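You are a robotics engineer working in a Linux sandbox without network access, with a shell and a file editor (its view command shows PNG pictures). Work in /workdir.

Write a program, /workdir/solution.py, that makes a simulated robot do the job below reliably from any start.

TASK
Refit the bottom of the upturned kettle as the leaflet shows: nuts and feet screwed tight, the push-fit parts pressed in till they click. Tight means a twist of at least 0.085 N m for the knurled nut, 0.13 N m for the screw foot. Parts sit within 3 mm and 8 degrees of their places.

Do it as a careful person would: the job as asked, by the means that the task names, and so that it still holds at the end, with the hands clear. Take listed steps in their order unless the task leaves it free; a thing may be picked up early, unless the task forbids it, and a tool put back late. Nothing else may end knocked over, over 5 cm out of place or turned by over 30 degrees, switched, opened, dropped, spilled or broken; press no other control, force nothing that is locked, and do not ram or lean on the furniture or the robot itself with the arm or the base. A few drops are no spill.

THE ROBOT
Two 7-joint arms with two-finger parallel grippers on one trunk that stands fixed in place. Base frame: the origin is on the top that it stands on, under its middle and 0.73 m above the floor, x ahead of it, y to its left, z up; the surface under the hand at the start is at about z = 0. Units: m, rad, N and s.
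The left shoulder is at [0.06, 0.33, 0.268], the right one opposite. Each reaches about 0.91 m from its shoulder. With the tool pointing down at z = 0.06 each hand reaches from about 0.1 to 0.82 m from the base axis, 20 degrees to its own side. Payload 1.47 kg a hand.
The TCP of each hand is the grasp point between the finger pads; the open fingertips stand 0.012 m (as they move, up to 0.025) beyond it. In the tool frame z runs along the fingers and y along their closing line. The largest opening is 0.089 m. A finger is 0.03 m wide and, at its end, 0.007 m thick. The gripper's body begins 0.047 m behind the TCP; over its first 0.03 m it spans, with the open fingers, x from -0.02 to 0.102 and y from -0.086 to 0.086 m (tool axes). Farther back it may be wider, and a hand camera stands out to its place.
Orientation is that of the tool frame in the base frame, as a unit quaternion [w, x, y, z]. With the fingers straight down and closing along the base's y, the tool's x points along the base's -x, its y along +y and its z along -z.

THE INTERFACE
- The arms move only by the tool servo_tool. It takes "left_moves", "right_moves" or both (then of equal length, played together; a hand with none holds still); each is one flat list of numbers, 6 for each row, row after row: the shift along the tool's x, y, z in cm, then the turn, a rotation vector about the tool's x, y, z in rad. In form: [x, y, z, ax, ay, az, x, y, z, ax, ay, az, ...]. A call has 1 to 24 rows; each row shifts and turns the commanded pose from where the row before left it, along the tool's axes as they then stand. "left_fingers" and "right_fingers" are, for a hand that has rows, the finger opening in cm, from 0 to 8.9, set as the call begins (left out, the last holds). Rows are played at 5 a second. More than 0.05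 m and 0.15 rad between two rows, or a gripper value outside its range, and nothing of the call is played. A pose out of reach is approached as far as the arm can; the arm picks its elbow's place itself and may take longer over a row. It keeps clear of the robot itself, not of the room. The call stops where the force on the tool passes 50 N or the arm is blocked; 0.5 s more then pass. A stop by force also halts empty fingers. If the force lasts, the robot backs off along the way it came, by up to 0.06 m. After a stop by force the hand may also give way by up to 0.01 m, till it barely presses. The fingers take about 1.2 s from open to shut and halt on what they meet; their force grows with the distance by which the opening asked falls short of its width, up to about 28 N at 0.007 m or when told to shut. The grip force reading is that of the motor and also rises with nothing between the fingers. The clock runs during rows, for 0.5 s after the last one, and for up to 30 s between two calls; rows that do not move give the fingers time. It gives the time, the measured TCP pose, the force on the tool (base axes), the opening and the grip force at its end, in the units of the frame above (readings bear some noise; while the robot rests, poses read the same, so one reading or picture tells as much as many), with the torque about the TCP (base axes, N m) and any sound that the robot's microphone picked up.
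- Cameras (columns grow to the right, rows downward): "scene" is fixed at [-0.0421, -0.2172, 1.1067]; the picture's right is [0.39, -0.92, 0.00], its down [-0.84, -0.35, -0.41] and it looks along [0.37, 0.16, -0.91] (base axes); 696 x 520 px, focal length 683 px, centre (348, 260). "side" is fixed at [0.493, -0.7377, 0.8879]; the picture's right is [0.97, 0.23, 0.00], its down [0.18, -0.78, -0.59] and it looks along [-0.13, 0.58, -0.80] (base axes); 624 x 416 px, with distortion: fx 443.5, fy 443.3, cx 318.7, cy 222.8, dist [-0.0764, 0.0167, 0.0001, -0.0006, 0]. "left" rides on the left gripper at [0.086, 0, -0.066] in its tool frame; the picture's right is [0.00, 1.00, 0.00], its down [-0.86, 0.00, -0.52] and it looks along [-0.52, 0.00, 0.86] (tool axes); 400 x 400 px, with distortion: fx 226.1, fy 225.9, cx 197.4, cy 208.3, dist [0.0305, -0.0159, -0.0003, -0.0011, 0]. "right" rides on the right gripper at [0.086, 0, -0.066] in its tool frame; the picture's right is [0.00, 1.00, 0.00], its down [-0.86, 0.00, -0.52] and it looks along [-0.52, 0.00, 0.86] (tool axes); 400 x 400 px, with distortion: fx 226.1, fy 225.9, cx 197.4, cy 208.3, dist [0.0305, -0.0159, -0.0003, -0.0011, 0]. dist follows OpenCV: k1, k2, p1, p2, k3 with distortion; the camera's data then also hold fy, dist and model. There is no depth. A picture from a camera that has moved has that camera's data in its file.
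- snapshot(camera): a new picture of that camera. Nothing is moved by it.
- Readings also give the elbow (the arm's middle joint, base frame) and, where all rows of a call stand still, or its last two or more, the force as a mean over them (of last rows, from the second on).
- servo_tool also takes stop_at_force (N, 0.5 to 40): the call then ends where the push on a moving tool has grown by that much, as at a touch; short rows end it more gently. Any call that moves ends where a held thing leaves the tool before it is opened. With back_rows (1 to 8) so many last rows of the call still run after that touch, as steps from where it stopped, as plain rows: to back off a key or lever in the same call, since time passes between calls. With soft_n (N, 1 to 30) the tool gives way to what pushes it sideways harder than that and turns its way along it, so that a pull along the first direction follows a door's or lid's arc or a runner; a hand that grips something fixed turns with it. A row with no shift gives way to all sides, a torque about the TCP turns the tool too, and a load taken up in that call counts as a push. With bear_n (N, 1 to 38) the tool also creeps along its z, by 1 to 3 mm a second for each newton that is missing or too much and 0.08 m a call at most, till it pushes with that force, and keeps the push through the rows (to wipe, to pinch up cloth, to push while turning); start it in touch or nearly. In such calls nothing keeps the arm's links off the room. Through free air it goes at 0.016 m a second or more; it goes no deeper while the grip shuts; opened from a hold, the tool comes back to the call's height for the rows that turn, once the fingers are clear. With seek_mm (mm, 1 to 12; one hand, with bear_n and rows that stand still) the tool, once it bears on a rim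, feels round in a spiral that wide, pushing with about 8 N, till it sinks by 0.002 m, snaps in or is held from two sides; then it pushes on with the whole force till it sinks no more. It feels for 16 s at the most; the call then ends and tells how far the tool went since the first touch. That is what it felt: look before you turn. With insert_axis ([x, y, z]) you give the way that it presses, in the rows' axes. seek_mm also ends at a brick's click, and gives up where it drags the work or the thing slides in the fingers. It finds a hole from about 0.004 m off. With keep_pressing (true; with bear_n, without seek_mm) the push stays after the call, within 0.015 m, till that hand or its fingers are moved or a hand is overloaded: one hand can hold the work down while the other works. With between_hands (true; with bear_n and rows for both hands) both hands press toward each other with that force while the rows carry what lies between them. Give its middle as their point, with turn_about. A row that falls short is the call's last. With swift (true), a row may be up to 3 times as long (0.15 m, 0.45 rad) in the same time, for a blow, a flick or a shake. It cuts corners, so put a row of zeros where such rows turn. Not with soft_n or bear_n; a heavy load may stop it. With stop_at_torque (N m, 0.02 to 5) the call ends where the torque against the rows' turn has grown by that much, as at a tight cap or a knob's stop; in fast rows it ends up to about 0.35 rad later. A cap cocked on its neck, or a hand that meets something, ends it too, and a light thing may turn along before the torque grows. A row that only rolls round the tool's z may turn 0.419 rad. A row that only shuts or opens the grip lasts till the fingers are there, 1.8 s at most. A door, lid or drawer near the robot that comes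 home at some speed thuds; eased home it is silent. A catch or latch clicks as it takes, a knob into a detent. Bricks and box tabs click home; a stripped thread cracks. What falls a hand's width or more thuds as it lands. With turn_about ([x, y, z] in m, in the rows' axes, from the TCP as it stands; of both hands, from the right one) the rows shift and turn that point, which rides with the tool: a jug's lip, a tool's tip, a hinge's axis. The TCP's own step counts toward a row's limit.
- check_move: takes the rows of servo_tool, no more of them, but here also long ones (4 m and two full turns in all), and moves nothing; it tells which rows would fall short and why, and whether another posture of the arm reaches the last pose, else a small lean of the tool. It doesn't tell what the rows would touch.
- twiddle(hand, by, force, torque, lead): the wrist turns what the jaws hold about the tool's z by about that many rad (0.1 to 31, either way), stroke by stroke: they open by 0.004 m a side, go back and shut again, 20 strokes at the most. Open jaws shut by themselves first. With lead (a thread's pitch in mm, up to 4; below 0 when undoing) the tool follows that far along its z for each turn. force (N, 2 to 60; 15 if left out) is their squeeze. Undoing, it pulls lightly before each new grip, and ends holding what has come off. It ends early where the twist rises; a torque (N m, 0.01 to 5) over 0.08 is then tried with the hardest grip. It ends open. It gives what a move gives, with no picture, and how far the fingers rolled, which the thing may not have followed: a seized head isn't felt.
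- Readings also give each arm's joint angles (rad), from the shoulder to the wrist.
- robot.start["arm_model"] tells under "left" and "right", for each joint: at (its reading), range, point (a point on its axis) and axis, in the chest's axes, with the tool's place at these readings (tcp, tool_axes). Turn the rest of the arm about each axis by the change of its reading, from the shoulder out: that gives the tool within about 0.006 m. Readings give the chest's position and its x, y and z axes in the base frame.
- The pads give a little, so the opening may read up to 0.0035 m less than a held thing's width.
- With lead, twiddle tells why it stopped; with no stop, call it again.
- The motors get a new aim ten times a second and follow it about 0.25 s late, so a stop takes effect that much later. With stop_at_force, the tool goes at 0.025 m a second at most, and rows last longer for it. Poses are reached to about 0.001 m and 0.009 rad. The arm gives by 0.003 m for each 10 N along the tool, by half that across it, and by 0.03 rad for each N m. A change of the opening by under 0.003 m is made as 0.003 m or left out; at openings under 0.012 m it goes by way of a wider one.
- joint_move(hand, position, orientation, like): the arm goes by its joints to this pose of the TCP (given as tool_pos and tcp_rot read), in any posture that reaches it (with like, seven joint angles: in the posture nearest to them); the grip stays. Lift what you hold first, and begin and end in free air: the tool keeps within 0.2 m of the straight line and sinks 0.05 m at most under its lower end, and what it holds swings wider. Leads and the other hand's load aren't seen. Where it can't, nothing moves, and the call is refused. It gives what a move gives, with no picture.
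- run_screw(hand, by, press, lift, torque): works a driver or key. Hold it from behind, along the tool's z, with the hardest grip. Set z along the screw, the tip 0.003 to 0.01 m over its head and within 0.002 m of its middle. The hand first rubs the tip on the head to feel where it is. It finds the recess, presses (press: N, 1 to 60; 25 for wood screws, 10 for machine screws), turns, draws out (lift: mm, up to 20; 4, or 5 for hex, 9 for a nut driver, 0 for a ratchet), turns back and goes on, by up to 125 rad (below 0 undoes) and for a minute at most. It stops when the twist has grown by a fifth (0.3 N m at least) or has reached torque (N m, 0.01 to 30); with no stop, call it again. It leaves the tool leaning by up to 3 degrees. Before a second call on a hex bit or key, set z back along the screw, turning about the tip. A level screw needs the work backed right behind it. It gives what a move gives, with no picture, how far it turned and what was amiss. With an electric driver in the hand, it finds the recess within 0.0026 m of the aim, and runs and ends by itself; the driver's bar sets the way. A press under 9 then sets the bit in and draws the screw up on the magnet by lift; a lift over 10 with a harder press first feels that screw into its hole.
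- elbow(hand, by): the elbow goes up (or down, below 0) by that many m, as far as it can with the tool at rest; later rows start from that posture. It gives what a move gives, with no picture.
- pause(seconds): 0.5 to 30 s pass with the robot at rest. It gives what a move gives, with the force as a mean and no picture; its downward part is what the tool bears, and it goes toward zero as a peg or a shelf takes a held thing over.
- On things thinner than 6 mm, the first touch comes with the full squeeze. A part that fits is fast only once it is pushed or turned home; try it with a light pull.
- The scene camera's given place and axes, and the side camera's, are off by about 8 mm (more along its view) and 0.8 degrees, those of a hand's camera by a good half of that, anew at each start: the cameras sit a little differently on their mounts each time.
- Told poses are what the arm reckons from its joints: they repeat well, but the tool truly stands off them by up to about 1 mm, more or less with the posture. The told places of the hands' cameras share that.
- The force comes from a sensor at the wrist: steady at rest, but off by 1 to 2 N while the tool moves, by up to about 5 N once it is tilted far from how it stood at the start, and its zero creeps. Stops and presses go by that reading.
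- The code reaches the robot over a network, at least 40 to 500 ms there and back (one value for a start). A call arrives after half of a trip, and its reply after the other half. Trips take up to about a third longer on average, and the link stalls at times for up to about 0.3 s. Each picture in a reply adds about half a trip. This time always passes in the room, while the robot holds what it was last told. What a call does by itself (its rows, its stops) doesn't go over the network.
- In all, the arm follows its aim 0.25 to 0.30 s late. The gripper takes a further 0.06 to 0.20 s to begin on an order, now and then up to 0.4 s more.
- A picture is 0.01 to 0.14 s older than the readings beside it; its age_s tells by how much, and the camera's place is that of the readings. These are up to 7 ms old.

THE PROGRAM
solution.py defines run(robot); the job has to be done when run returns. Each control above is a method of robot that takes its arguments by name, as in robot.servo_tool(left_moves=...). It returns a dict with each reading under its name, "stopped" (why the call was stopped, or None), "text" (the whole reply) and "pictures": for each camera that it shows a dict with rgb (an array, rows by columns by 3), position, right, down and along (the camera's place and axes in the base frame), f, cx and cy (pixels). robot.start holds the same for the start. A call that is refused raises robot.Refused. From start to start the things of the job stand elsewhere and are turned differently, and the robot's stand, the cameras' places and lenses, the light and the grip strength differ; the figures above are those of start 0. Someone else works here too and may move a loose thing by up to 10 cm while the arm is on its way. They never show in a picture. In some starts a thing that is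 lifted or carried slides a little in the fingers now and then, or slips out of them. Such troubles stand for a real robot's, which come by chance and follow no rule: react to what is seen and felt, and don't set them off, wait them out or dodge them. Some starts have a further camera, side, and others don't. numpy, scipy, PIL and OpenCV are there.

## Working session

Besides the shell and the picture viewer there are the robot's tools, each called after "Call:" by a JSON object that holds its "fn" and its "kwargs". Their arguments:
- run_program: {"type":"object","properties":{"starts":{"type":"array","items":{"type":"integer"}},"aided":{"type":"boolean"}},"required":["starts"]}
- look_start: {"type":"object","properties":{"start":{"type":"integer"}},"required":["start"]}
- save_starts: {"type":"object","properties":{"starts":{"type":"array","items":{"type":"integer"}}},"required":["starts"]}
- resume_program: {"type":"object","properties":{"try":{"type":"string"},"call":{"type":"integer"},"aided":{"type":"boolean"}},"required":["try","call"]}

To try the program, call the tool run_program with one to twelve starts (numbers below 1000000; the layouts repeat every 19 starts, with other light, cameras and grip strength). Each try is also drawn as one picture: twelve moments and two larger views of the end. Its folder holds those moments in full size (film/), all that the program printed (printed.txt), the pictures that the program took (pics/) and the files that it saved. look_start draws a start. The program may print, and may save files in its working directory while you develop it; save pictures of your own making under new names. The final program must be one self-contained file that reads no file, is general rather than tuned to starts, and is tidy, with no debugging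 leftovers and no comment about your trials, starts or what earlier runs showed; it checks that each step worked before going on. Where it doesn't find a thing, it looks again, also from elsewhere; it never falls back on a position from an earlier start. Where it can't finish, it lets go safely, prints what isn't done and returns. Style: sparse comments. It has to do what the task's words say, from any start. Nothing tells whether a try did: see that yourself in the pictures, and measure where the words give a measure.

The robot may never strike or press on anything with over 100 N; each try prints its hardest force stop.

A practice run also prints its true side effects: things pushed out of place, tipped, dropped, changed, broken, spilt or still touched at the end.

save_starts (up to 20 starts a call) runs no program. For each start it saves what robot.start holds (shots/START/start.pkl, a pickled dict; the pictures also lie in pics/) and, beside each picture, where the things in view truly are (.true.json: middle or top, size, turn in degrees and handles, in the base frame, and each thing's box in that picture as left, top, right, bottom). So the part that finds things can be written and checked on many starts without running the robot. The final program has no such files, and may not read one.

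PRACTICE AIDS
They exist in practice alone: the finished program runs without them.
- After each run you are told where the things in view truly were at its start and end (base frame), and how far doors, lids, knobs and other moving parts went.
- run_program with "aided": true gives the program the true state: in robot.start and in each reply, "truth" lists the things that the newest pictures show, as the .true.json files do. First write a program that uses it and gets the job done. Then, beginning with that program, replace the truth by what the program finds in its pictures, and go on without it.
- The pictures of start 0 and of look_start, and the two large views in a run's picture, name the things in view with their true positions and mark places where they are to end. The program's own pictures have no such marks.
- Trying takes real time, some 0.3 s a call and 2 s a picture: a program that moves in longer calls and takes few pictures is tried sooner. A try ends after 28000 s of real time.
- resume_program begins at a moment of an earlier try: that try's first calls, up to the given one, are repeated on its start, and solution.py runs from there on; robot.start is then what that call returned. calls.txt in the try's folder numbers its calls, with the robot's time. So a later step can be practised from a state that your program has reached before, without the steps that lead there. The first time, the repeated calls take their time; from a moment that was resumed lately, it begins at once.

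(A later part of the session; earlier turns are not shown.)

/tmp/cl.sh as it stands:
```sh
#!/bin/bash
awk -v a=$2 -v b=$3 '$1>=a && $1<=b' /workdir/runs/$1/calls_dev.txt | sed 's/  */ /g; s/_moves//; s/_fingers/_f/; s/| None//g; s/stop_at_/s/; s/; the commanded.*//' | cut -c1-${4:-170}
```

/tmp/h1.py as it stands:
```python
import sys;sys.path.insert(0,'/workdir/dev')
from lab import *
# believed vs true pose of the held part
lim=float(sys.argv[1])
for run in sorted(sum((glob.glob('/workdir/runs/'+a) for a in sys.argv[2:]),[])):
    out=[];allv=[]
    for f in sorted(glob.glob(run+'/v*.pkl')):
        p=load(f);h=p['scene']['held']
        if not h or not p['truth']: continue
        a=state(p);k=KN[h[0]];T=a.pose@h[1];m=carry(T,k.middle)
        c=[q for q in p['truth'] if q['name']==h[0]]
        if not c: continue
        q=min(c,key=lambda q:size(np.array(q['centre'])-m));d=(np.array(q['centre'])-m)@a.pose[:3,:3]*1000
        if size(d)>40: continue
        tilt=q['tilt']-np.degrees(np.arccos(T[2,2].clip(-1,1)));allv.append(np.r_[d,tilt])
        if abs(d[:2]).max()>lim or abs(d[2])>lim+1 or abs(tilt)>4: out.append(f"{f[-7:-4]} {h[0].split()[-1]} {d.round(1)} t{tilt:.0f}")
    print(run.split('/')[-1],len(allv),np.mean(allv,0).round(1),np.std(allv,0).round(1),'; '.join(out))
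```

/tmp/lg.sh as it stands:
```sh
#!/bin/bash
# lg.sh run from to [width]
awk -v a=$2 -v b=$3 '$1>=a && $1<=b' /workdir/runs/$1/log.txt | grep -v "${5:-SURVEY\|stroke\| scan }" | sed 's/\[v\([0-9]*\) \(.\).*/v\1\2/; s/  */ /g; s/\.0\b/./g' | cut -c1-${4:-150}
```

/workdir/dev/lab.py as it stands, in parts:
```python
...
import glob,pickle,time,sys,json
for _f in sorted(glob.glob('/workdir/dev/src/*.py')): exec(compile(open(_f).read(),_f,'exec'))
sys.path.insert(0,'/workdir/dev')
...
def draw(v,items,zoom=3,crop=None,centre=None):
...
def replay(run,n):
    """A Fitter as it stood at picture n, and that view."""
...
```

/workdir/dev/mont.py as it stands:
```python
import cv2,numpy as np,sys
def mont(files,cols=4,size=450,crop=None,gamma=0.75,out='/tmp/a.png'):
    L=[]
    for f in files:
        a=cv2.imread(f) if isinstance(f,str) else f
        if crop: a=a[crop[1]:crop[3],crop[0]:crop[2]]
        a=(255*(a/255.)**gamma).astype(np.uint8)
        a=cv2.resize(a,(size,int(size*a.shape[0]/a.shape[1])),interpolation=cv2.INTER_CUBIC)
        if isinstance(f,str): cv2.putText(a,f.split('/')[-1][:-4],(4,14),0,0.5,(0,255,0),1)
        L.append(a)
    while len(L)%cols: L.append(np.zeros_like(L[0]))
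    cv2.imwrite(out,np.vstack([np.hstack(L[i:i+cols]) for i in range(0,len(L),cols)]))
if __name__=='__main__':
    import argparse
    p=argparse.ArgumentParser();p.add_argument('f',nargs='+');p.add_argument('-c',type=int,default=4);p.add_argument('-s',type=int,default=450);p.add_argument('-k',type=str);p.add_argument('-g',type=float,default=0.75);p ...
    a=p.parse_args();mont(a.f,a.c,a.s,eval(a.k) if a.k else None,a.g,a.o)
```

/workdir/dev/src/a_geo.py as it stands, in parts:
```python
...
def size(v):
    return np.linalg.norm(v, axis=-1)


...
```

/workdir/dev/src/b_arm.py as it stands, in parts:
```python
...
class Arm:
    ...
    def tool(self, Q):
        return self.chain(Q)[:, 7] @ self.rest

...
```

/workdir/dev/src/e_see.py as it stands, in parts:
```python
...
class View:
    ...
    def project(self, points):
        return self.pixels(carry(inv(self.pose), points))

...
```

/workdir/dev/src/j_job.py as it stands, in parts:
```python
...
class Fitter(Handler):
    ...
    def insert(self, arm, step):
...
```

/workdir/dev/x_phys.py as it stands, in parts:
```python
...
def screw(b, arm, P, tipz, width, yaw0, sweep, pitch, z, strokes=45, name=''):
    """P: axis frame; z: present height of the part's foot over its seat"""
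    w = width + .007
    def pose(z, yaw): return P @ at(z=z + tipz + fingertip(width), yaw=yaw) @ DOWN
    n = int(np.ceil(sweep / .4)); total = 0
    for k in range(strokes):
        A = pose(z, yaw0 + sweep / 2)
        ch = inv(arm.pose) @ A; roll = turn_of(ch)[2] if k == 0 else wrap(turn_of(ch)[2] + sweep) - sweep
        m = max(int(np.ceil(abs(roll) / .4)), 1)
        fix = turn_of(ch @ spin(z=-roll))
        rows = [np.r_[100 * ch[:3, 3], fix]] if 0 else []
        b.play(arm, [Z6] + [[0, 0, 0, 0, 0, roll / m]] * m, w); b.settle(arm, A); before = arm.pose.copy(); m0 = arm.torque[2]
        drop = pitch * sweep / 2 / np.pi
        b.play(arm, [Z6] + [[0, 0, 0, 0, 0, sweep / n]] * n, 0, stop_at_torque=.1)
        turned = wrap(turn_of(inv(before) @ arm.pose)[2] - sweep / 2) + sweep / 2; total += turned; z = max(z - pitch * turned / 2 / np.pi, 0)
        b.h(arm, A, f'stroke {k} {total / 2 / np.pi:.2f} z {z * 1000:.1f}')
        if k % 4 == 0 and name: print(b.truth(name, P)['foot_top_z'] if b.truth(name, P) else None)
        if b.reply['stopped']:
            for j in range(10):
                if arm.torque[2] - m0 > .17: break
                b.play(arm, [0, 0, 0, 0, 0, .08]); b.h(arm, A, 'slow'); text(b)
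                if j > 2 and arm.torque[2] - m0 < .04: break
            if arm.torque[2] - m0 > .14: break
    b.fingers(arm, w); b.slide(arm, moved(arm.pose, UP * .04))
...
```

Call:
{"fn": "run_program", "kwargs": {"starts": [3,7,8,14,17,18], "aided": true}}

```text
start 3: the program ran to its end; ended at 1980 s after 1306 calls; force stops 0; side effects: none; picture: runs/034_start3/film.png
truly, at the start (base frame, m): thermal cut-out middle [0.522, 0.213, 0.007], turned 71.0 degrees; kettle control middle [0.549, 0.282, 0.015], turned 79.0 degrees; ceramic spacer middle [0.448, 0.106, 0.007], turned -97.0 degrees; ceramic spacer middle [0.553, 0.076, 0.007], turned 43.0 degrees; steam pipe middle [0.534, 0.373, 0.013], turned 126.0 degrees; coupler seal middle [0.389, -0.241, 0.006], turned -116.0 degrees; bottom cover middle [0.437, -0.38, 0.022], turned 88.0 degrees; knurled nut middle [0.265, -0.01, 0.006], turned 35.0 degrees; knurled nut middle [0.401, 0.051, 0.006], turned 171.0 degrees; red link middle [0.462, 0.272, 0.006], turned 45.0 degrees; blue link middle [0.382, -0.234, 0.017], turned 155.0 degrees; pilot light middle [0.291, 0.096, 0.006], turned -36.0 degrees; switch arm middle [0.233, 0.13, 0.005], turned 68.0 degrees; switch paddle middle [0.663, -0.119, 0.006], turned 146.0 degrees; screw foot middle [0.584, -0.033, 0.007], turned 75.0 degrees; screw foot middle [0.278, -0.179, 0.007], turned -154.0 degrees
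truly, at the end (base frame, m): thermal cut-out middle [0.455, -0.069, 0.161], turned 45.0 degrees; kettle control middle [0.455, -0.067, 0.182], turned 90.0 degrees; steam pipe middle [0.434, -0.099, 0.167], turned 66.0 degrees; coupler seal middle [0.455, -0.068, 0.177], turned -46.0 degrees; bottom cover middle [0.454, -0.068, 0.177], turned -90.0 degrees; knurled nut middle [0.42, -0.068, 0.177], turned 101.0 degrees; red link middle [0.44, -0.038, 0.166], turned -89.0 degrees; blue link middle [0.47, -0.038, 0.166], turned -89.0 degrees; pilot light middle [0.476, -0.1, 0.166], turned -65.0 degrees; switch arm middle [0.454, -0.132, 0.167], turned -91.0 degrees; switch paddle middle [0.454, -0.158, 0.179], turned 180.0 degrees; screw foot middle [0.402, -0.099, 0.197], turned 105.0 degrees; screw foot middle [0.455, -0.007, 0.197], turned -127.0 degrees; screw foot middle [0.507, -0.099, 0.197], turned -38.0 degrees; vent cap middle [0.426, -0.101, 0.193], turned 22.0 degrees
All parts are fitted.
sim 1980 real 2980 cpu 161 seeks 3

start 7: the program ran to its end; ended at 1227 s after 682 calls; force stops 0; side effects: none; picture: runs/034_start7/film.png
truly, at the start (base frame, m): thermal cut-out middle [0.218, -0.105, 0.007], turned -83.0 degrees; kettle control middle [0.442, 0.149, 0.015], turned -2.0 degrees; ceramic spacer middle [0.264, -0.045, 0.007], turned -54.0 degrees; ceramic spacer middle [0.528, -0.053, 0.007], turned 164.0 degrees; steam pipe middle [0.446, 0.005, 0.013], turned -120.0 degrees; coupler seal middle [0.551, -0.232, 0.006], turned -76.0 degrees; bottom cover middle [0.473, -0.342, 0.022], turned 91.0 degrees; knurled nut middle [0.195, 0.218, 0.006], turned 67.0 degrees; knurled nut middle [0.096, -0.033, 0.006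], turned 19.0 degrees; red link middle [0.368, -0.002, 0.006], turned 165.0 degrees; blue link middle [0.285, -0.274, 0.006], turned -175.0 degrees; pilot light middle [0.328, 0.155, 0.01], turned 17.0 degrees; switch arm middle [0.145, -0.187, 0.005], turned 100.0 degrees; switch paddle middle [0.541, -0.001, 0.006], turned 107.0 degrees; screw foot middle [0.232, -0.295, 0.007], turned -68.0 degrees; screw foot middle [0.226, -0.002, 0.007], turned 40.0 degrees
truly, at the end (base frame, m): thermal cut-out middle [0.404, -0.12, 0.161], turned -45.0 degrees; kettle control middle [0.442, 0.149, 0.015], turned -2.0 degrees; ceramic spacer middle [0.439, -0.12, 0.161], turned -91.0 degrees; ceramic spacer middle [0.369, -0.12, 0.161], turned 134.0 degrees; steam pipe middle [0.383, -0.15, 0.167], turned 166.0 degrees; coupler seal middle [0.551, -0.232, 0.006], turned -76.0 degrees; bottom cover middle [0.473, -0.342, 0.022], turned 91.0 degrees; knurled nut middle [0.195, 0.218, 0.006], turned 67.0 degrees; knurled nut middle [0.096, -0.033, 0.006], turned 19.0 degrees; red link middle [0.389, -0.09, 0.166], turned -89.0 degrees; blue link middle [0.419, -0.09, 0.166], turned -89.0 degrees; pilot light middle [0.36, -0.441, 0.012], turned 76.0 degrees; switch arm middle [0.145, -0.187, 0.005], turned 100.0 degrees; switch paddle middle [0.541, -0.001, 0.006], turned 107.0 degrees; screw foot middle [0.232, -0.295, 0.007], turned -68.0 degrees; screw foot middle [0.226, -0.002, 0.007], turned 40.0 degrees
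Stopped: the pilot light does not go onto its seat
Not done: pilot light, kettle control, knurled nut, knurled nut, coupler seal, switch arm, bottom cover, screw foot, screw foot, screw foot, switch paddle, vent cap
sim 1227 real 1815 cpu 122 seeks 18
  759.4  484 TROUBLE the pilot light does not go onto its seat
  849.1  520 TROUBLE the pilot light does not go onto its seat
  933.8  557 TROUBLE the pilot light does not go onto its seat
 1026.2  595 TROUBLE the pilot light does not go onto its seat

start 8: the program ran to its end; ended at 1833 s after 1184 calls; force stops 0; side effects: none; picture: runs/034_start8/film.png
truly, at the start (base frame, m): thermal cut-out middle [0.518, -0.183, 0.007], turned 144.0 degrees; kettle control middle [0.319, 0.27, 0.015], turned 55.0 degrees; ceramic spacer middle [0.373, -0.191, 0.007], turned 94.0 degrees; ceramic spacer middle [0.444, 0.04, 0.007], turned 47.0 degrees; steam pipe middle [0.407, 0.391, 0.013], turned -137.0 degrees; coupler seal middle [0.056, 0.06, 0.006], turned 138.0 degrees; bottom cover middle [0.293, -0.339, 0.022], turned -34.0 degrees; knurled nut middle [0.46, -0.07, 0.006], turned -93.0 degrees; knurled nut middle [0.506, 0.038, 0.006], turned -86.0 degrees; red link middle [0.496, -0.123, 0.006], turned 31.0 degrees; blue link middle [0.147, -0.046, 0.006], turned -71.0 degrees; pilot light middle [0.618, 0.126, 0.006], turned -45.0 degrees; switch arm middle [0.296, 0.167, 0.005], turned 81.0 degrees; switch paddle middle [0.505, 0.228, 0.006], turned 117.0 degrees; screw foot middle [0.17, -0.081, 0.007], turned -163.0 degrees; screw foot middle [0.047, -0.146, 0.007], turned -54.0 degrees
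truly, at the end (base frame, m): thermal cut-out middle [0.343, -0.017, 0.161], turned 159.0 degrees; kettle control middle [0.319, 0.27, 0.015], turned 55.0 degrees; ceramic spacer middle [0.319, 0.008, 0.161], turned 112.0 degrees; ceramic spacer middle [0.368, -0.041, 0.161], turned 33.0 degrees; steam pipe middle [0.307, -0.023, 0.167], turned 102.0 degrees; coupler seal middle [0.056, 0.06, 0.006], turned 138.0 degrees; bottom cover middle [0.293, -0.339, 0.022], turned -34.0 degrees; knurled nut middle [0.46, -0.07, 0.006], turned -93.0 degrees; knurled nut middle [0.506, 0.038, 0.006], turned -86.0 degrees; red link middle [0.354, 0.015, 0.166], turned 45.0 degrees; blue link middle [0.375, -0.006, 0.166], turned -135.0 degrees; pilot light middle [0.404, 0.059, 0.006], turned -41.0 degrees; switch arm middle [0.296, 0.167, 0.005], turned 81.0 degrees; switch paddle middle [0.505, 0.228, 0.006], turned 117.0 degrees; screw foot middle [0.17, -0.081, 0.007], turned -163.0 degrees; screw foot middle [0.047, -0.146, 0.007], turned -54.0 degrees
Stopped: the pilot light does not come right
Not done: pilot light, kettle control, knurled nut, knurled nut, coupler seal, switch arm, bottom cover, screw foot, screw foot, screw foot, switch paddle, vent cap
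sim 1833 real 2047 cpu 359 seeks 2
  625.6  411 TROUBLE stopped (left hand): the held thing left the tool; the commanded pose
  625.6  411 TROUBLE the pilot light slipped out
  773.2  525 TROUBLE the pilot light does not come right
  929.5  644 TROUBLE the pilot light does not come right

start 14: the program ran to its end; ended at 2262 s after 1323 calls; force stops 0; side effects: none; picture: runs/034_start14/film.png
truly, at the start (base frame, m): thermal cut-out middle [0.542, 0.242, 0.007], turned 29.0 degrees; kettle control middle [0.415, 0.12, 0.015], turned 57.0 degrees; ceramic spacer middle [0.548, -0.078, 0.007], turned -73.0 degrees; ceramic spacer middle [0.6, -0.188, 0.007], turned -110.0 degrees; steam pipe middle [0.345, 0.166, 0.013], turned -102.0 degrees; coupler seal middle [0.214, -0.042, 0.006], turned -25.0 degrees; bottom cover middle [0.283, -0.444, 0.022], turned 151.0 degrees; knurled nut middle [0.451, 0.272, 0.006], turned -164.0 degrees; knurled nut middle [0.343, 0.315, 0.006], turned 43.0 degrees; red link middle [0.514, 0.121, 0.006], turned -45.0 degrees; blue link middle [0.228, 0.367, 0.006], turned 13.0 degrees; pilot light middle [0.401, 0.056, 0.006], turned -38.0 degrees; switch arm middle [0.392, -0.277, 0.005], turned -32.0 degrees; switch paddle middle [0.191, 0.034, 0.006], turned 159.0 degrees; screw foot middle [0.262, -0.102, 0.007], turned -175.0 degrees; screw foot middle [0.529, -0.032, 0.007], turned 27.0 degrees
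truly, at the end (base frame, m): thermal cut-out middle [0.406, -0.07, 0.161], turned -12.0 degrees; kettle control middle [0.406, -0.069, 0.182], turned 90.0 degrees; steam pipe middle [0.385, -0.1, 0.167], turned -116.0 degrees; coupler seal middle [0.407, -0.07, 0.177], turned 67.0 degrees; bottom cover middle [0.406, -0.07, 0.177], turned -91.0 degrees; red link middle [0.391, -0.039, 0.166], turned -91.0 degrees; pilot light middle [0.427, -0.101, 0.166], turned 24.0 degrees; switch arm middle [0.405, -0.133, 0.167], turned -91.0 degrees; switch paddle middle [0.405, -0.159, 0.179], turned -92.0 degrees; screw foot middle [0.406, -0.008, 0.197], turned 145.0 degrees; screw foot middle [0.459, -0.1, 0.197], turned -71.0 degrees; screw foot middle [0.353, -0.099, 0.197], turned -2.0 degrees; vent cap middle [0.378, -0.103, 0.193], turned 54.0 degrees
All parts are fitted.
sim 2262 real 3397 cpu 163 seeks 5
  283.4  154 TROUBLE no free way for the right arm

start 17: the program ran to its end; ended at 1751 s after 1113 calls; force stops 0; side effects: none; picture: runs/034_start17/film.png
truly, at the start (base frame, m): thermal cut-out middle [0.334, 0.282, 0.007], turned 59.0 degrees; kettle control middle [0.48, 0.2, 0.015], turned -73.0 degrees; ceramic spacer middle [0.279, -0.011, 0.007], turned 40.0 degrees; ceramic spacer middle [0.37, 0.074, 0.007], turned -6.0 degrees; steam pipe middle [0.406, 0.111, 0.013], turned -140.0 degrees; coupler seal middle [0.186, 0.031, 0.006], turned -148.0 degrees; bottom cover middle [0.564, -0.362, 0.022], turned -110.0 degrees; knurled nut middle [0.234, 0.14, 0.006], turned -69.0 degrees; knurled nut middle [0.47, 0.04, 0.006], turned 95.0 degrees; red link middle [0.238, -0.055, 0.006], turned -29.0 degrees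; blue link middle [0.33, 0.08, 0.011], turned -164.0 degrees; pilot light middle [0.524, -0.032, 0.006], turned 10.0 degrees; switch arm middle [0.241, 0.067, 0.005], turned -83.0 degrees; switch paddle middle [0.172, -0.33, 0.006], turned 84.0 degrees; screw foot middle [0.28, -0.323, 0.007], turned 15.0 degrees; screw foot middle [0.333, -0.378, 0.007], turned 116.0 degrees
truly, at the end (base frame, m): thermal cut-out middle [0.407, -0.122, 0.161], turned 10.0 degrees; kettle control middle [0.407, -0.121, 0.182], turned -92.0 degrees; ceramic spacer middle [0.442, -0.122, 0.161], turned 36.0 degrees; steam pipe middle [0.385, -0.152, 0.167], turned -172.0 degrees; coupler seal middle [0.407, -0.122, 0.19], turned -47.0 degrees; bottom cover middle [0.564, -0.362, 0.022], turned -110.0 degrees; knurled nut middle [0.441, -0.122, 0.177], turned -119.0 degrees; knurled nut middle [0.371, -0.12, 0.177], turned 53.0 degrees; red link middle [0.392, -0.091, 0.166], turned 90.0 degrees; blue link middle [0.422, -0.091, 0.166], turned 90.0 degrees; pilot light middle [0.427, -0.153, 0.166], turned 2.0 degrees; switch arm middle [0.241, 0.067, 0.005], turned -83.0 degrees; switch paddle middle [0.172, -0.33, 0.006], turned 84.0 degrees; screw foot middle [0.28, -0.323, 0.007], turned 15.0 degrees; screw foot middle [0.333, -0.378, 0.007], turned 116.0 degrees; screw foot middle [0.223, -0.148, 0.007], turned 77.0 degrees
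Stopped: no coupler seal is to be seen
While clearing the hands: no free way for the left arm
Not done: coupler seal, switch arm, bottom cover, screw foot, screw foot, screw foot, switch paddle, vent cap
sim 1751 real 2320 cpu 169 seeks 4
 1256.6  821 TROUBLE the fingers did not close on the coupler seal
 1318.1  873 TROUBLE the seal does not go down

start 18: the program ran to its end; ended at 242 s after 143 calls; force stops 0; side effects: none; picture: runs/034_start18/film.png
truly, at the start (base frame, m): thermal cut-out middle [0.406, 0.147, 0.007], turned 56.0 degrees; kettle control middle [0.392, 0.22, 0.015], turned -77.0 degrees; ceramic spacer middle [0.082, -0.04, 0.007], turned -27.0 degrees; ceramic spacer middle [0.446, 0.288, 0.007], turned 104.0 degrees; steam pipe middle [0.474, 0.234, 0.013], turned -63.0 degrees; coupler seal middle [0.148, -0.107, 0.006], turned 155.0 degrees; bottom cover middle [0.462, -0.34, 0.022], turned 4.0 degrees; knurled nut middle [0.203, 0.267, 0.006], turned 80.0 degrees; knurled nut middle [0.398, 0.068, 0.006], turned -70.0 degrees; red link middle [0.312, 0.291, 0.006], turned 41.0 degrees; blue link middle [0.271, 0.401, 0.006], turned -22.0 degrees; pilot light middle [0.22, 0.028, 0.006], turned 120.0 degrees; switch arm middle [0.508, -0.071, 0.005], turned -123.0 degrees; switch paddle middle [0.209, -0.171, 0.006], turned 30.0 degrees; screw foot middle [0.307, -0.417, 0.007], turned 1.0 degrees; screw foot middle [0.247, -0.264, 0.007], turned 55.0 degrees
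truly, at the end (base frame, m): thermal cut-out middle [0.406, 0.147, 0.007], turned 56.0 degrees; kettle control middle [0.392, 0.22, 0.015], turned -77.0 degrees; ceramic spacer middle [0.39, -0.07, 0.161], turned -22.0 degrees; ceramic spacer middle [0.446, 0.288, 0.007], turned 104.0 degrees; steam pipe middle [0.474, 0.234, 0.013], turned -63.0 degrees; coupler seal middle [0.148, -0.107, 0.006], turned 155.0 degrees; bottom cover middle [0.462, -0.34, 0.022], turned 4.0 degrees; knurled nut middle [0.398, 0.068, 0.006], turned -70.0 degrees; red link middle [0.312, 0.291, 0.006], turned 41.0 degrees; blue link middle [0.271, 0.401, 0.006], turned -22.0 degrees; pilot light middle [0.22, 0.028, 0.006], turned 120.0 degrees; switch arm middle [0.508, -0.071, 0.005], turned -123.0 degrees; switch paddle middle [0.209, -0.171, 0.006], turned 30.0 degrees; screw foot middle [0.307, -0.417, 0.007], turned 1.0 degrees; screw foot middle [0.247, -0.264, 0.007], turned 55.0 degrees; screw foot middle [0.294, -0.295, 0.007], turned 97.0 degrees
Stopped: no way to take the ceramic spacer
Not done: ceramic spacer, thermal cut-out, blue link, red link, steam pipe, pilot light, kettle control, knurled nut, knurled nut, coupler seal, switch arm, bottom cover, screw foot, screw foot, screw foot, switch paddle, vent cap
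sim 242 real 306 cpu 52 seeks 0
  235.3  142 TROUBLE no way to take the ceramic spacer
  235.3  142 TROUBLE no way to take the ceramic spacer
  235.3  142 TROUBLE no way to take the ceramic spacer
  235.3  142 TROUBLE no way to take the ceramic spacer
```

```bash
cd /workdir; /tmp/lg.sh 034_start7 590 860 125 | grep -v kettle
```

```text
 598.6 407 v070r
 598.6 407 decide 3 True [(1.17, 'pilot light', [0., 0.9, -0.4]), (0.88, 'pilot light', [0., 1., -0.2])]
 598.6 407 plan pilot light right cost 2.51 1.08 lean 31 [ 0. 0.9 -0.4] [327.2 155.2 10.8] [ 0.01 0.91 -0.41]
 611.7 413 pick width 24.8 of 22.5 off [-0.6 -1.59 0.71]
 612.8 415 v071r
 621.6 420 v072r
 621.6 420 put [200. 140. 10.1] drop 0. lean 31 3.44
 631.3 427 plan pilot light left cost 3.64 2.42 lean 54 [0. 0.4 0.9] [200. 140. 10.1] [ 0.01 0.91 -0.41]
 643. 433 v073l
 643. 433 decide 1 False [(1.08, 'pilot light', [0., 1., 0.]), (0.94, 'pilot light', [0., 0., 1.]), (0.91, 'pilot light', [0.
 643. 433 plan pilot light left cost 3.91 3.03 lean 54 [0. 0. 1.] [194. 140.2 6. ] [0. 1. 0.]
 652.8 439 pick width 11.5 of 12. off [ 0.55 0.81 -0.47]
 654.1 441 v074l
 663.6 446 v075l
 663.6 446 put [360. 260. 11.2] drop 0. lean 36 0.12
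 672.9 453 plan pilot light right cost 1.19 0.55 lean 0 final [360. 260. 11.2] [0. 0. 1.]
 681.1 459 v076r
 681.1 459 decide 1 False [(1.21, 'pilot light', [0., 0., 1.]), (1.09, 'pilot light', [0., 0., 1.]), (0.77, 'pilot light', [0
 681.1 459 plan pilot light right cost 0.96 0.55 lean 0 final [358.5 260.8 11.2] [0. 0. 1.]
 689.9 465 pick width 12.1 of 12. off [0.13 0.07 0.48]
 691.1 467 v077r
 698.4 472 v078r
 701.2 475 v079r
 701.2 475 in hand [-1.81 0.19 -0. ] [-0. -6.2 -0. ] 0.7
 707. 480 over [-0.4 0.36 10.2 ]
 708.4 481 down [-0.3 -0.14 5.6 ] limit 3.6
 725.7 482 SEEK [-0.4 0.06 4.9 ] 
 742.5 483 SEEK [-3.5 0.36 5.8 ] 
 759.4 484 SEEK [-3.1 -0.04 5.4 ] 
 759.4 484 TROUBLE the pilot light does not go onto its seat
 767.6 491 v080r
 767.6 491 put [ 360. -440. 11.2] drop 0. lean 0 0.09
 777.6 498 STEP pilot light
 777.6 498 plan pilot light right cost 0.96 0.55 lean 0 final [ 360. -440. 11.2] [0. 0. 1.]
 779.8 501 v081r
 779.8 501 decide 1 False [(1.34, 'pilot light', [0., 0., 1.]), (1.21, 'pilot light', [0., 0., 1.]), (0.85, 'pilot light', [0
 779.8 501 plan pilot light right cost 0.96 0.55 lean 0 final [ 360.7 -440.2 11.2] [0. 0. 1.]
 784.8 504 pick width 11.5 of 12. off [-0.18 0.01 -0.32]
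 785.9 506 v082r
 791.4 511 v083r
 794.1 514 v084r
 794.1 514 in hand [-0.94 -0.59 -0. ] [ 0. -5. 0.] 0.67
 796.7 516 over [ 0.24 0.3 10.1 ]
 798.1 517 down [0.04 0.5 5.4 ] limit 3.6
 815.4 518 SEEK [0.44 0.4 4.9 ] 
 832.2 519 SEEK [-2.46 -0.8 5.3 ] 
 849.1 520 SEEK [-1.96 2.7 5.8 ] 
 849.1 520 TROUBLE the pilot light does not go onto its seat
 856.9 527 v085r
 856.9 527 put [ 400. -460. 11.2] drop 0. lean 0 0.14
```

```bash
cd /workdir; /tmp/lg.sh 034_start8 570 720 125 | grep -v kettle; python /tmp/h1.py 1.5 '034_*'
```

```text
 576.8 371 v062l
 579.5 374 v063l
 579.5 374 in hand [-0.47 0.06 -0. ] [ 0. -0.9 -0. ] 0.76
 585.4 379 over [ 0.11 -0.22 17.3 ]
 587.4 380 down [-0.09 -0.02 3.3 ] limit 10.7
 589.2 382 work 6 [ 0.01 -0.42 2.8 ] [-1.4 0.5 4.1] 0
 592.2 385 work 9 [-0.89 0.18 -0.8 ] [-1.3 2.4 8.8] 0
 596.6 390 laid [-0.79 0.28 -1. ] 0
 603.1 397 v064l
 603.1 397 STEP pilot light
 603.1 397 plan pilot light left cost 1.21 0.69 lean 0 [0. 1. 0.] [617.6 127.4 6. ] [0. 1. 0.]
 610.6 402 v065l
 610.6 402 decide 1 False [(1.03, 'pilot light', [0., 1., 0.])]
 610.6 402 plan pilot light left cost 1.09 0.69 lean 0 [0. 1. 0.] [617.6 127.4 6. ] [0. 1. 0.]
 619.3 407 pick width 24.1 of 22.5 off [ 0.22 -0.23 0.11]
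 620.5 409 v066l
 625.6 411 STOPPED stopped (left hand): the held thing left the tool; the commanded pose is now the measured one
 625.6 411 TROUBLE stopped (left hand): the held thing left the tool; the commanded pose is now the measured one
 625.6 411 TROUBLE the pilot light slipped out
 626.7 412 STEP pilot light
 632.2 415 v067l
 637. 418 v068l
 641.8 422 v069l
 646.3 426 v070l
 650.7 430 v071l
 655.9 433 v072l
 660.5 436 v073l
 665.5 440 v074l
 669.7 444 v075l
 674. 448 v076l
 679.9 451 v077l
 684.7 454 v078l
 690. 458 v079l
 694.2 462 v080l
 698.7 466 v081l
 703.9 469 v082l
 709. 473 v083l
 713.5 477 v084l
 717.9 481 v085l
034_start14 71 [-0.3 -0.1 -0.1  0. ] [0.7 0.4 0.4 0.4] 118 foot [-1.6  0.3  0.3] t-0; 136 paddle [-1.6  0.1 -0.4] t-0
034_start17 45 [ 0.1  0.  -0.2  0.2] [0.6 0.3 0.4 0.5] 052 link [-1.9 -0.6  0.1] t2; 081 nut [ 1.8  0.1 -0.7] t-0
034_start18 5 [-0.7  0.5 -0.1 -0.1] [0.4 0.6 0.6 0.1] 
034_start3 70 [-0.2 -0.2 -0.1 -0.1] [0.8 0.6 0.4 0.7] 025 cut-out [-1.6 -0.4 -0.1] t-0; 032 link [-2.2 -0.3  0.6] t-3; 033 link [-2.   1.1  0.5] t-3; 039 link [-1.5  0.3  0.3] t1; 116 foot [ 1.7 -0.6  0.2] t-0
034_start7 54 [-0.3  0.  -0.3  1.1] [0.7 0.4 0.5 2.8] 071 light [ 0.  -0.2  0.7] t13; 072 light [ 0.1 -0.1  1.3] t13; 079 light [-1.6 -0.2 -0.6] t-0; 080 light [-0.6  0.3 -0.3] t6; 090 light [ 1.6  0.4 -0.4] t2; 095 light [-0.8 -0.  -0.7] t9
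034_start8 29 [ 0.1  0.1 -0.1  0.2] [0.6 0.3 0.4 0.4] 
```

```bash
cd /workdir; cat > /tmp/z1.py <<'E'
import sys;sys.path.insert(0,'/workdir/dev')
from lab import *
# z1.py run "[n..]" kind crop zoom cols : crop round the true place of a kind, with the believed held pose drawn
run,ns,kind,crop,zoom,cols=sys.argv[1],eval(sys.argv[2]),sys.argv[3],int(sys.argv[4]),int(sys.argv[5]),int(sys.argv[6])
ims=[]
for n in ns:
    b,v=replay(run,n);c=[q for q in v.truth or [] if kind in q['name']]
    q=min(c,key=lambda q:size(np.array(q['centre'])-v.tool[:3,3])) if c else None
    centre=v.project(np.array(q['centre'])) if q else np.array([200,220])
    im=np.ascontiguousarray(draw(v,v.held if len(sys.argv)>7 else [],zoom,crop,centre));cv2.putText(im,f"{n} t{q['tilt'] if q else '-'}",(4,14),0,.5,(0,255,0),1);ims.append(im)
    if q: print(n,q['centre'],q['tilt'],q['foot_top_z'])
mont(ims,cols,crop*zoom,gamma=.7)
E
python /tmp/z1.py 034_start7 "[70,71,76,77,79,84,85,88]" pilot 90 4 4; /tmp/cl.sh 034_start7 705 760 130;  /tmp/cl.sh 034_start8 615 627 200
```

```text
70 [0.328, 0.155, 0.01] 123 [-0.002, 0.023]
71 [0.325, 0.155, 0.011] 127 [-0.002, 0.024]
76 [0.359, 0.26, 0.012] 0 [0.0, 0.024]
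77 [0.359, 0.26, 0.012] 0 [0.0, 0.024]
79 [0.424, -0.15, 0.185] 0 [0.173, 0.197]
84 [0.424, -0.149, 0.185] 0 [0.173, 0.197]
85 [0.4, -0.46, 0.062] 4 [0.05, 0.075]
88 [0.427, -0.149, 0.227] 1 [0.215, 0.239]
 705.9 479 servo r p [ 425.6 -149.3 201.3] w 12.1 g 28.0 F [-0.3 -0.3 0.2] M [ 0.09 -0.04 0.02] {'right': 2}  
 707.0 480 pause r p [ 425.6 -149.3 201.3] w 12.1 g 28.0 F [-0.3 -0.3 0.4] M [ 0.1 -0.03 0.01] {'seconds': 0.5}  
 708.4 481 servo r p [ 425.7 -149.8 196.7] w 11.5 g 27.6 F [ 0. 0. -0.1] M [0.13 0.03 0.02] {'sforce': 4, 'right': 5} | stopped in
 725.7 482 servo r p [ 425.6 -149.6 196. ] w 11.5 g 28.4 F [-1.6 -2.5 7.3] M [ 0.03 0.04 -0.01] {'bear_n': 6, 'seek_mm': 2, 'right
 742.5 483 servo r p [ 422.5 -149.3 196.9] w 11.5 g 27.9 F [ 4.8 -2. 6.8] M [ 0. -0.18 -0.01] {'bear_n': 6, 'seek_mm': 3, 'right':
 759.4 484 servo r p [ 422.9 -149.7 196.5] w 11.5 g 27.6 F [4. 0.5 5.6] M [ 0.08 -0.11 -0.01] {'bear_n': 6, 'seek_mm': 4, 'right':
 615.7 404 servo l p [618. 128.1 28.3] w 34.5 g 0.1 F [ 0.3 -0.6 -0.2] M [0.1 0.06 0.01] {'sforce': 5, 'left': 5}  
 616.8 405 servo l p [617.4 127.9 28.4] w 34.5 g 0.0 F [ 0.4 -0.6 -0.1] M [0.1 0.08 0.01] {'left': 2}  
 617.9 406 servo l p [617.5 127. 28.3] w 34.5 g 0.0 F [ 0.4 -0.7 -0.3] M [0.11 0.06 0.02] {'left': 2}  
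 619.3 407 servo l p [617.6 127.1 28.3] w 24.1 g 28.1 F [ 0.3 -0.6 0. ] M [0.11 0.05 0.02] {'left': 1, 'left_f': 0.0}  
 620.5 408 pause l p [617.6 127.1 28.3] w 24.1 g 28.0 F [ 0.3 -0.7 0. ] M [0.12 0.04 0.02] {'seconds': 0.5}  
 622.0 410 servo l p [617.1 127.9 78.2] w 24.1 g 27.7 F [ 0.4 -0.8 -0.3] M [0.13 0.08 0.02] {'left': 3}  
 625.6 411 joint l p [566.3 78.5 92.9] w 0.0 g 22.4 F [ 0.4 -0.7 -0.1] M [0.12 0.08 0.01] {} | stopped (left hand): the held thing left the tool
 626.7 412 servo l p [566.1 78.2 92.7] w 12.0 g 0.1 F [ 0.4 -0.6 -0.2] M [0.11 0.08 0.02] {'left': 1, 'left_f': 1.2}  
```

View /tmp/a.png

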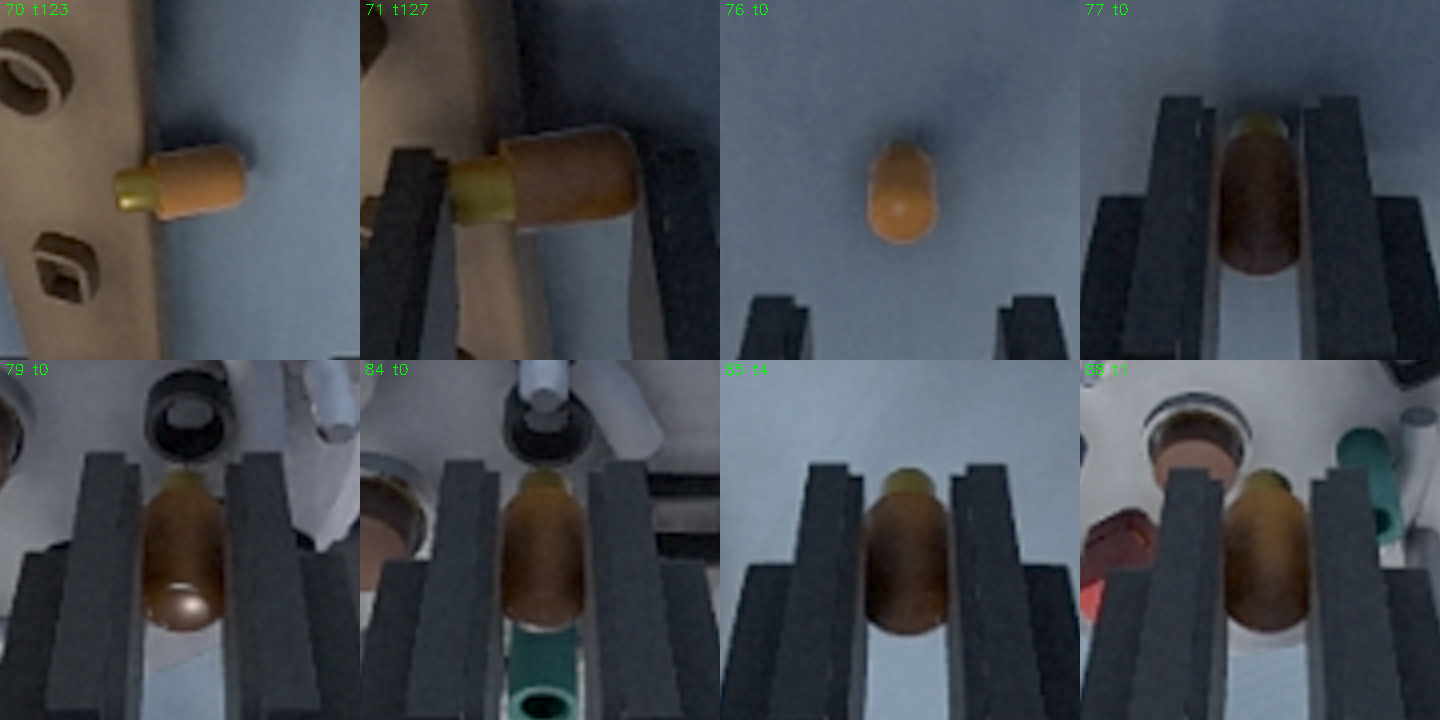

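```bash
cd /workdir; wc -l dev/src/*.py dev/x_keep.py; ls
```

```text
   131 dev/src/a_geo.py
   123 dev/src/b_arm.py
   205 dev/src/c_move.py
   111 dev/src/d_parts.py
   251 dev/src/e_see.py
   132 dev/src/f_find.py
   224 dev/src/g_spot.py
   302 dev/src/h_scene.py
   222 dev/src/i_grasp.py
   396 dev/src/j_job.py
    29 dev/x_keep.py
  2126 total
dev
pics
runs
shots
solution.py
start0
```

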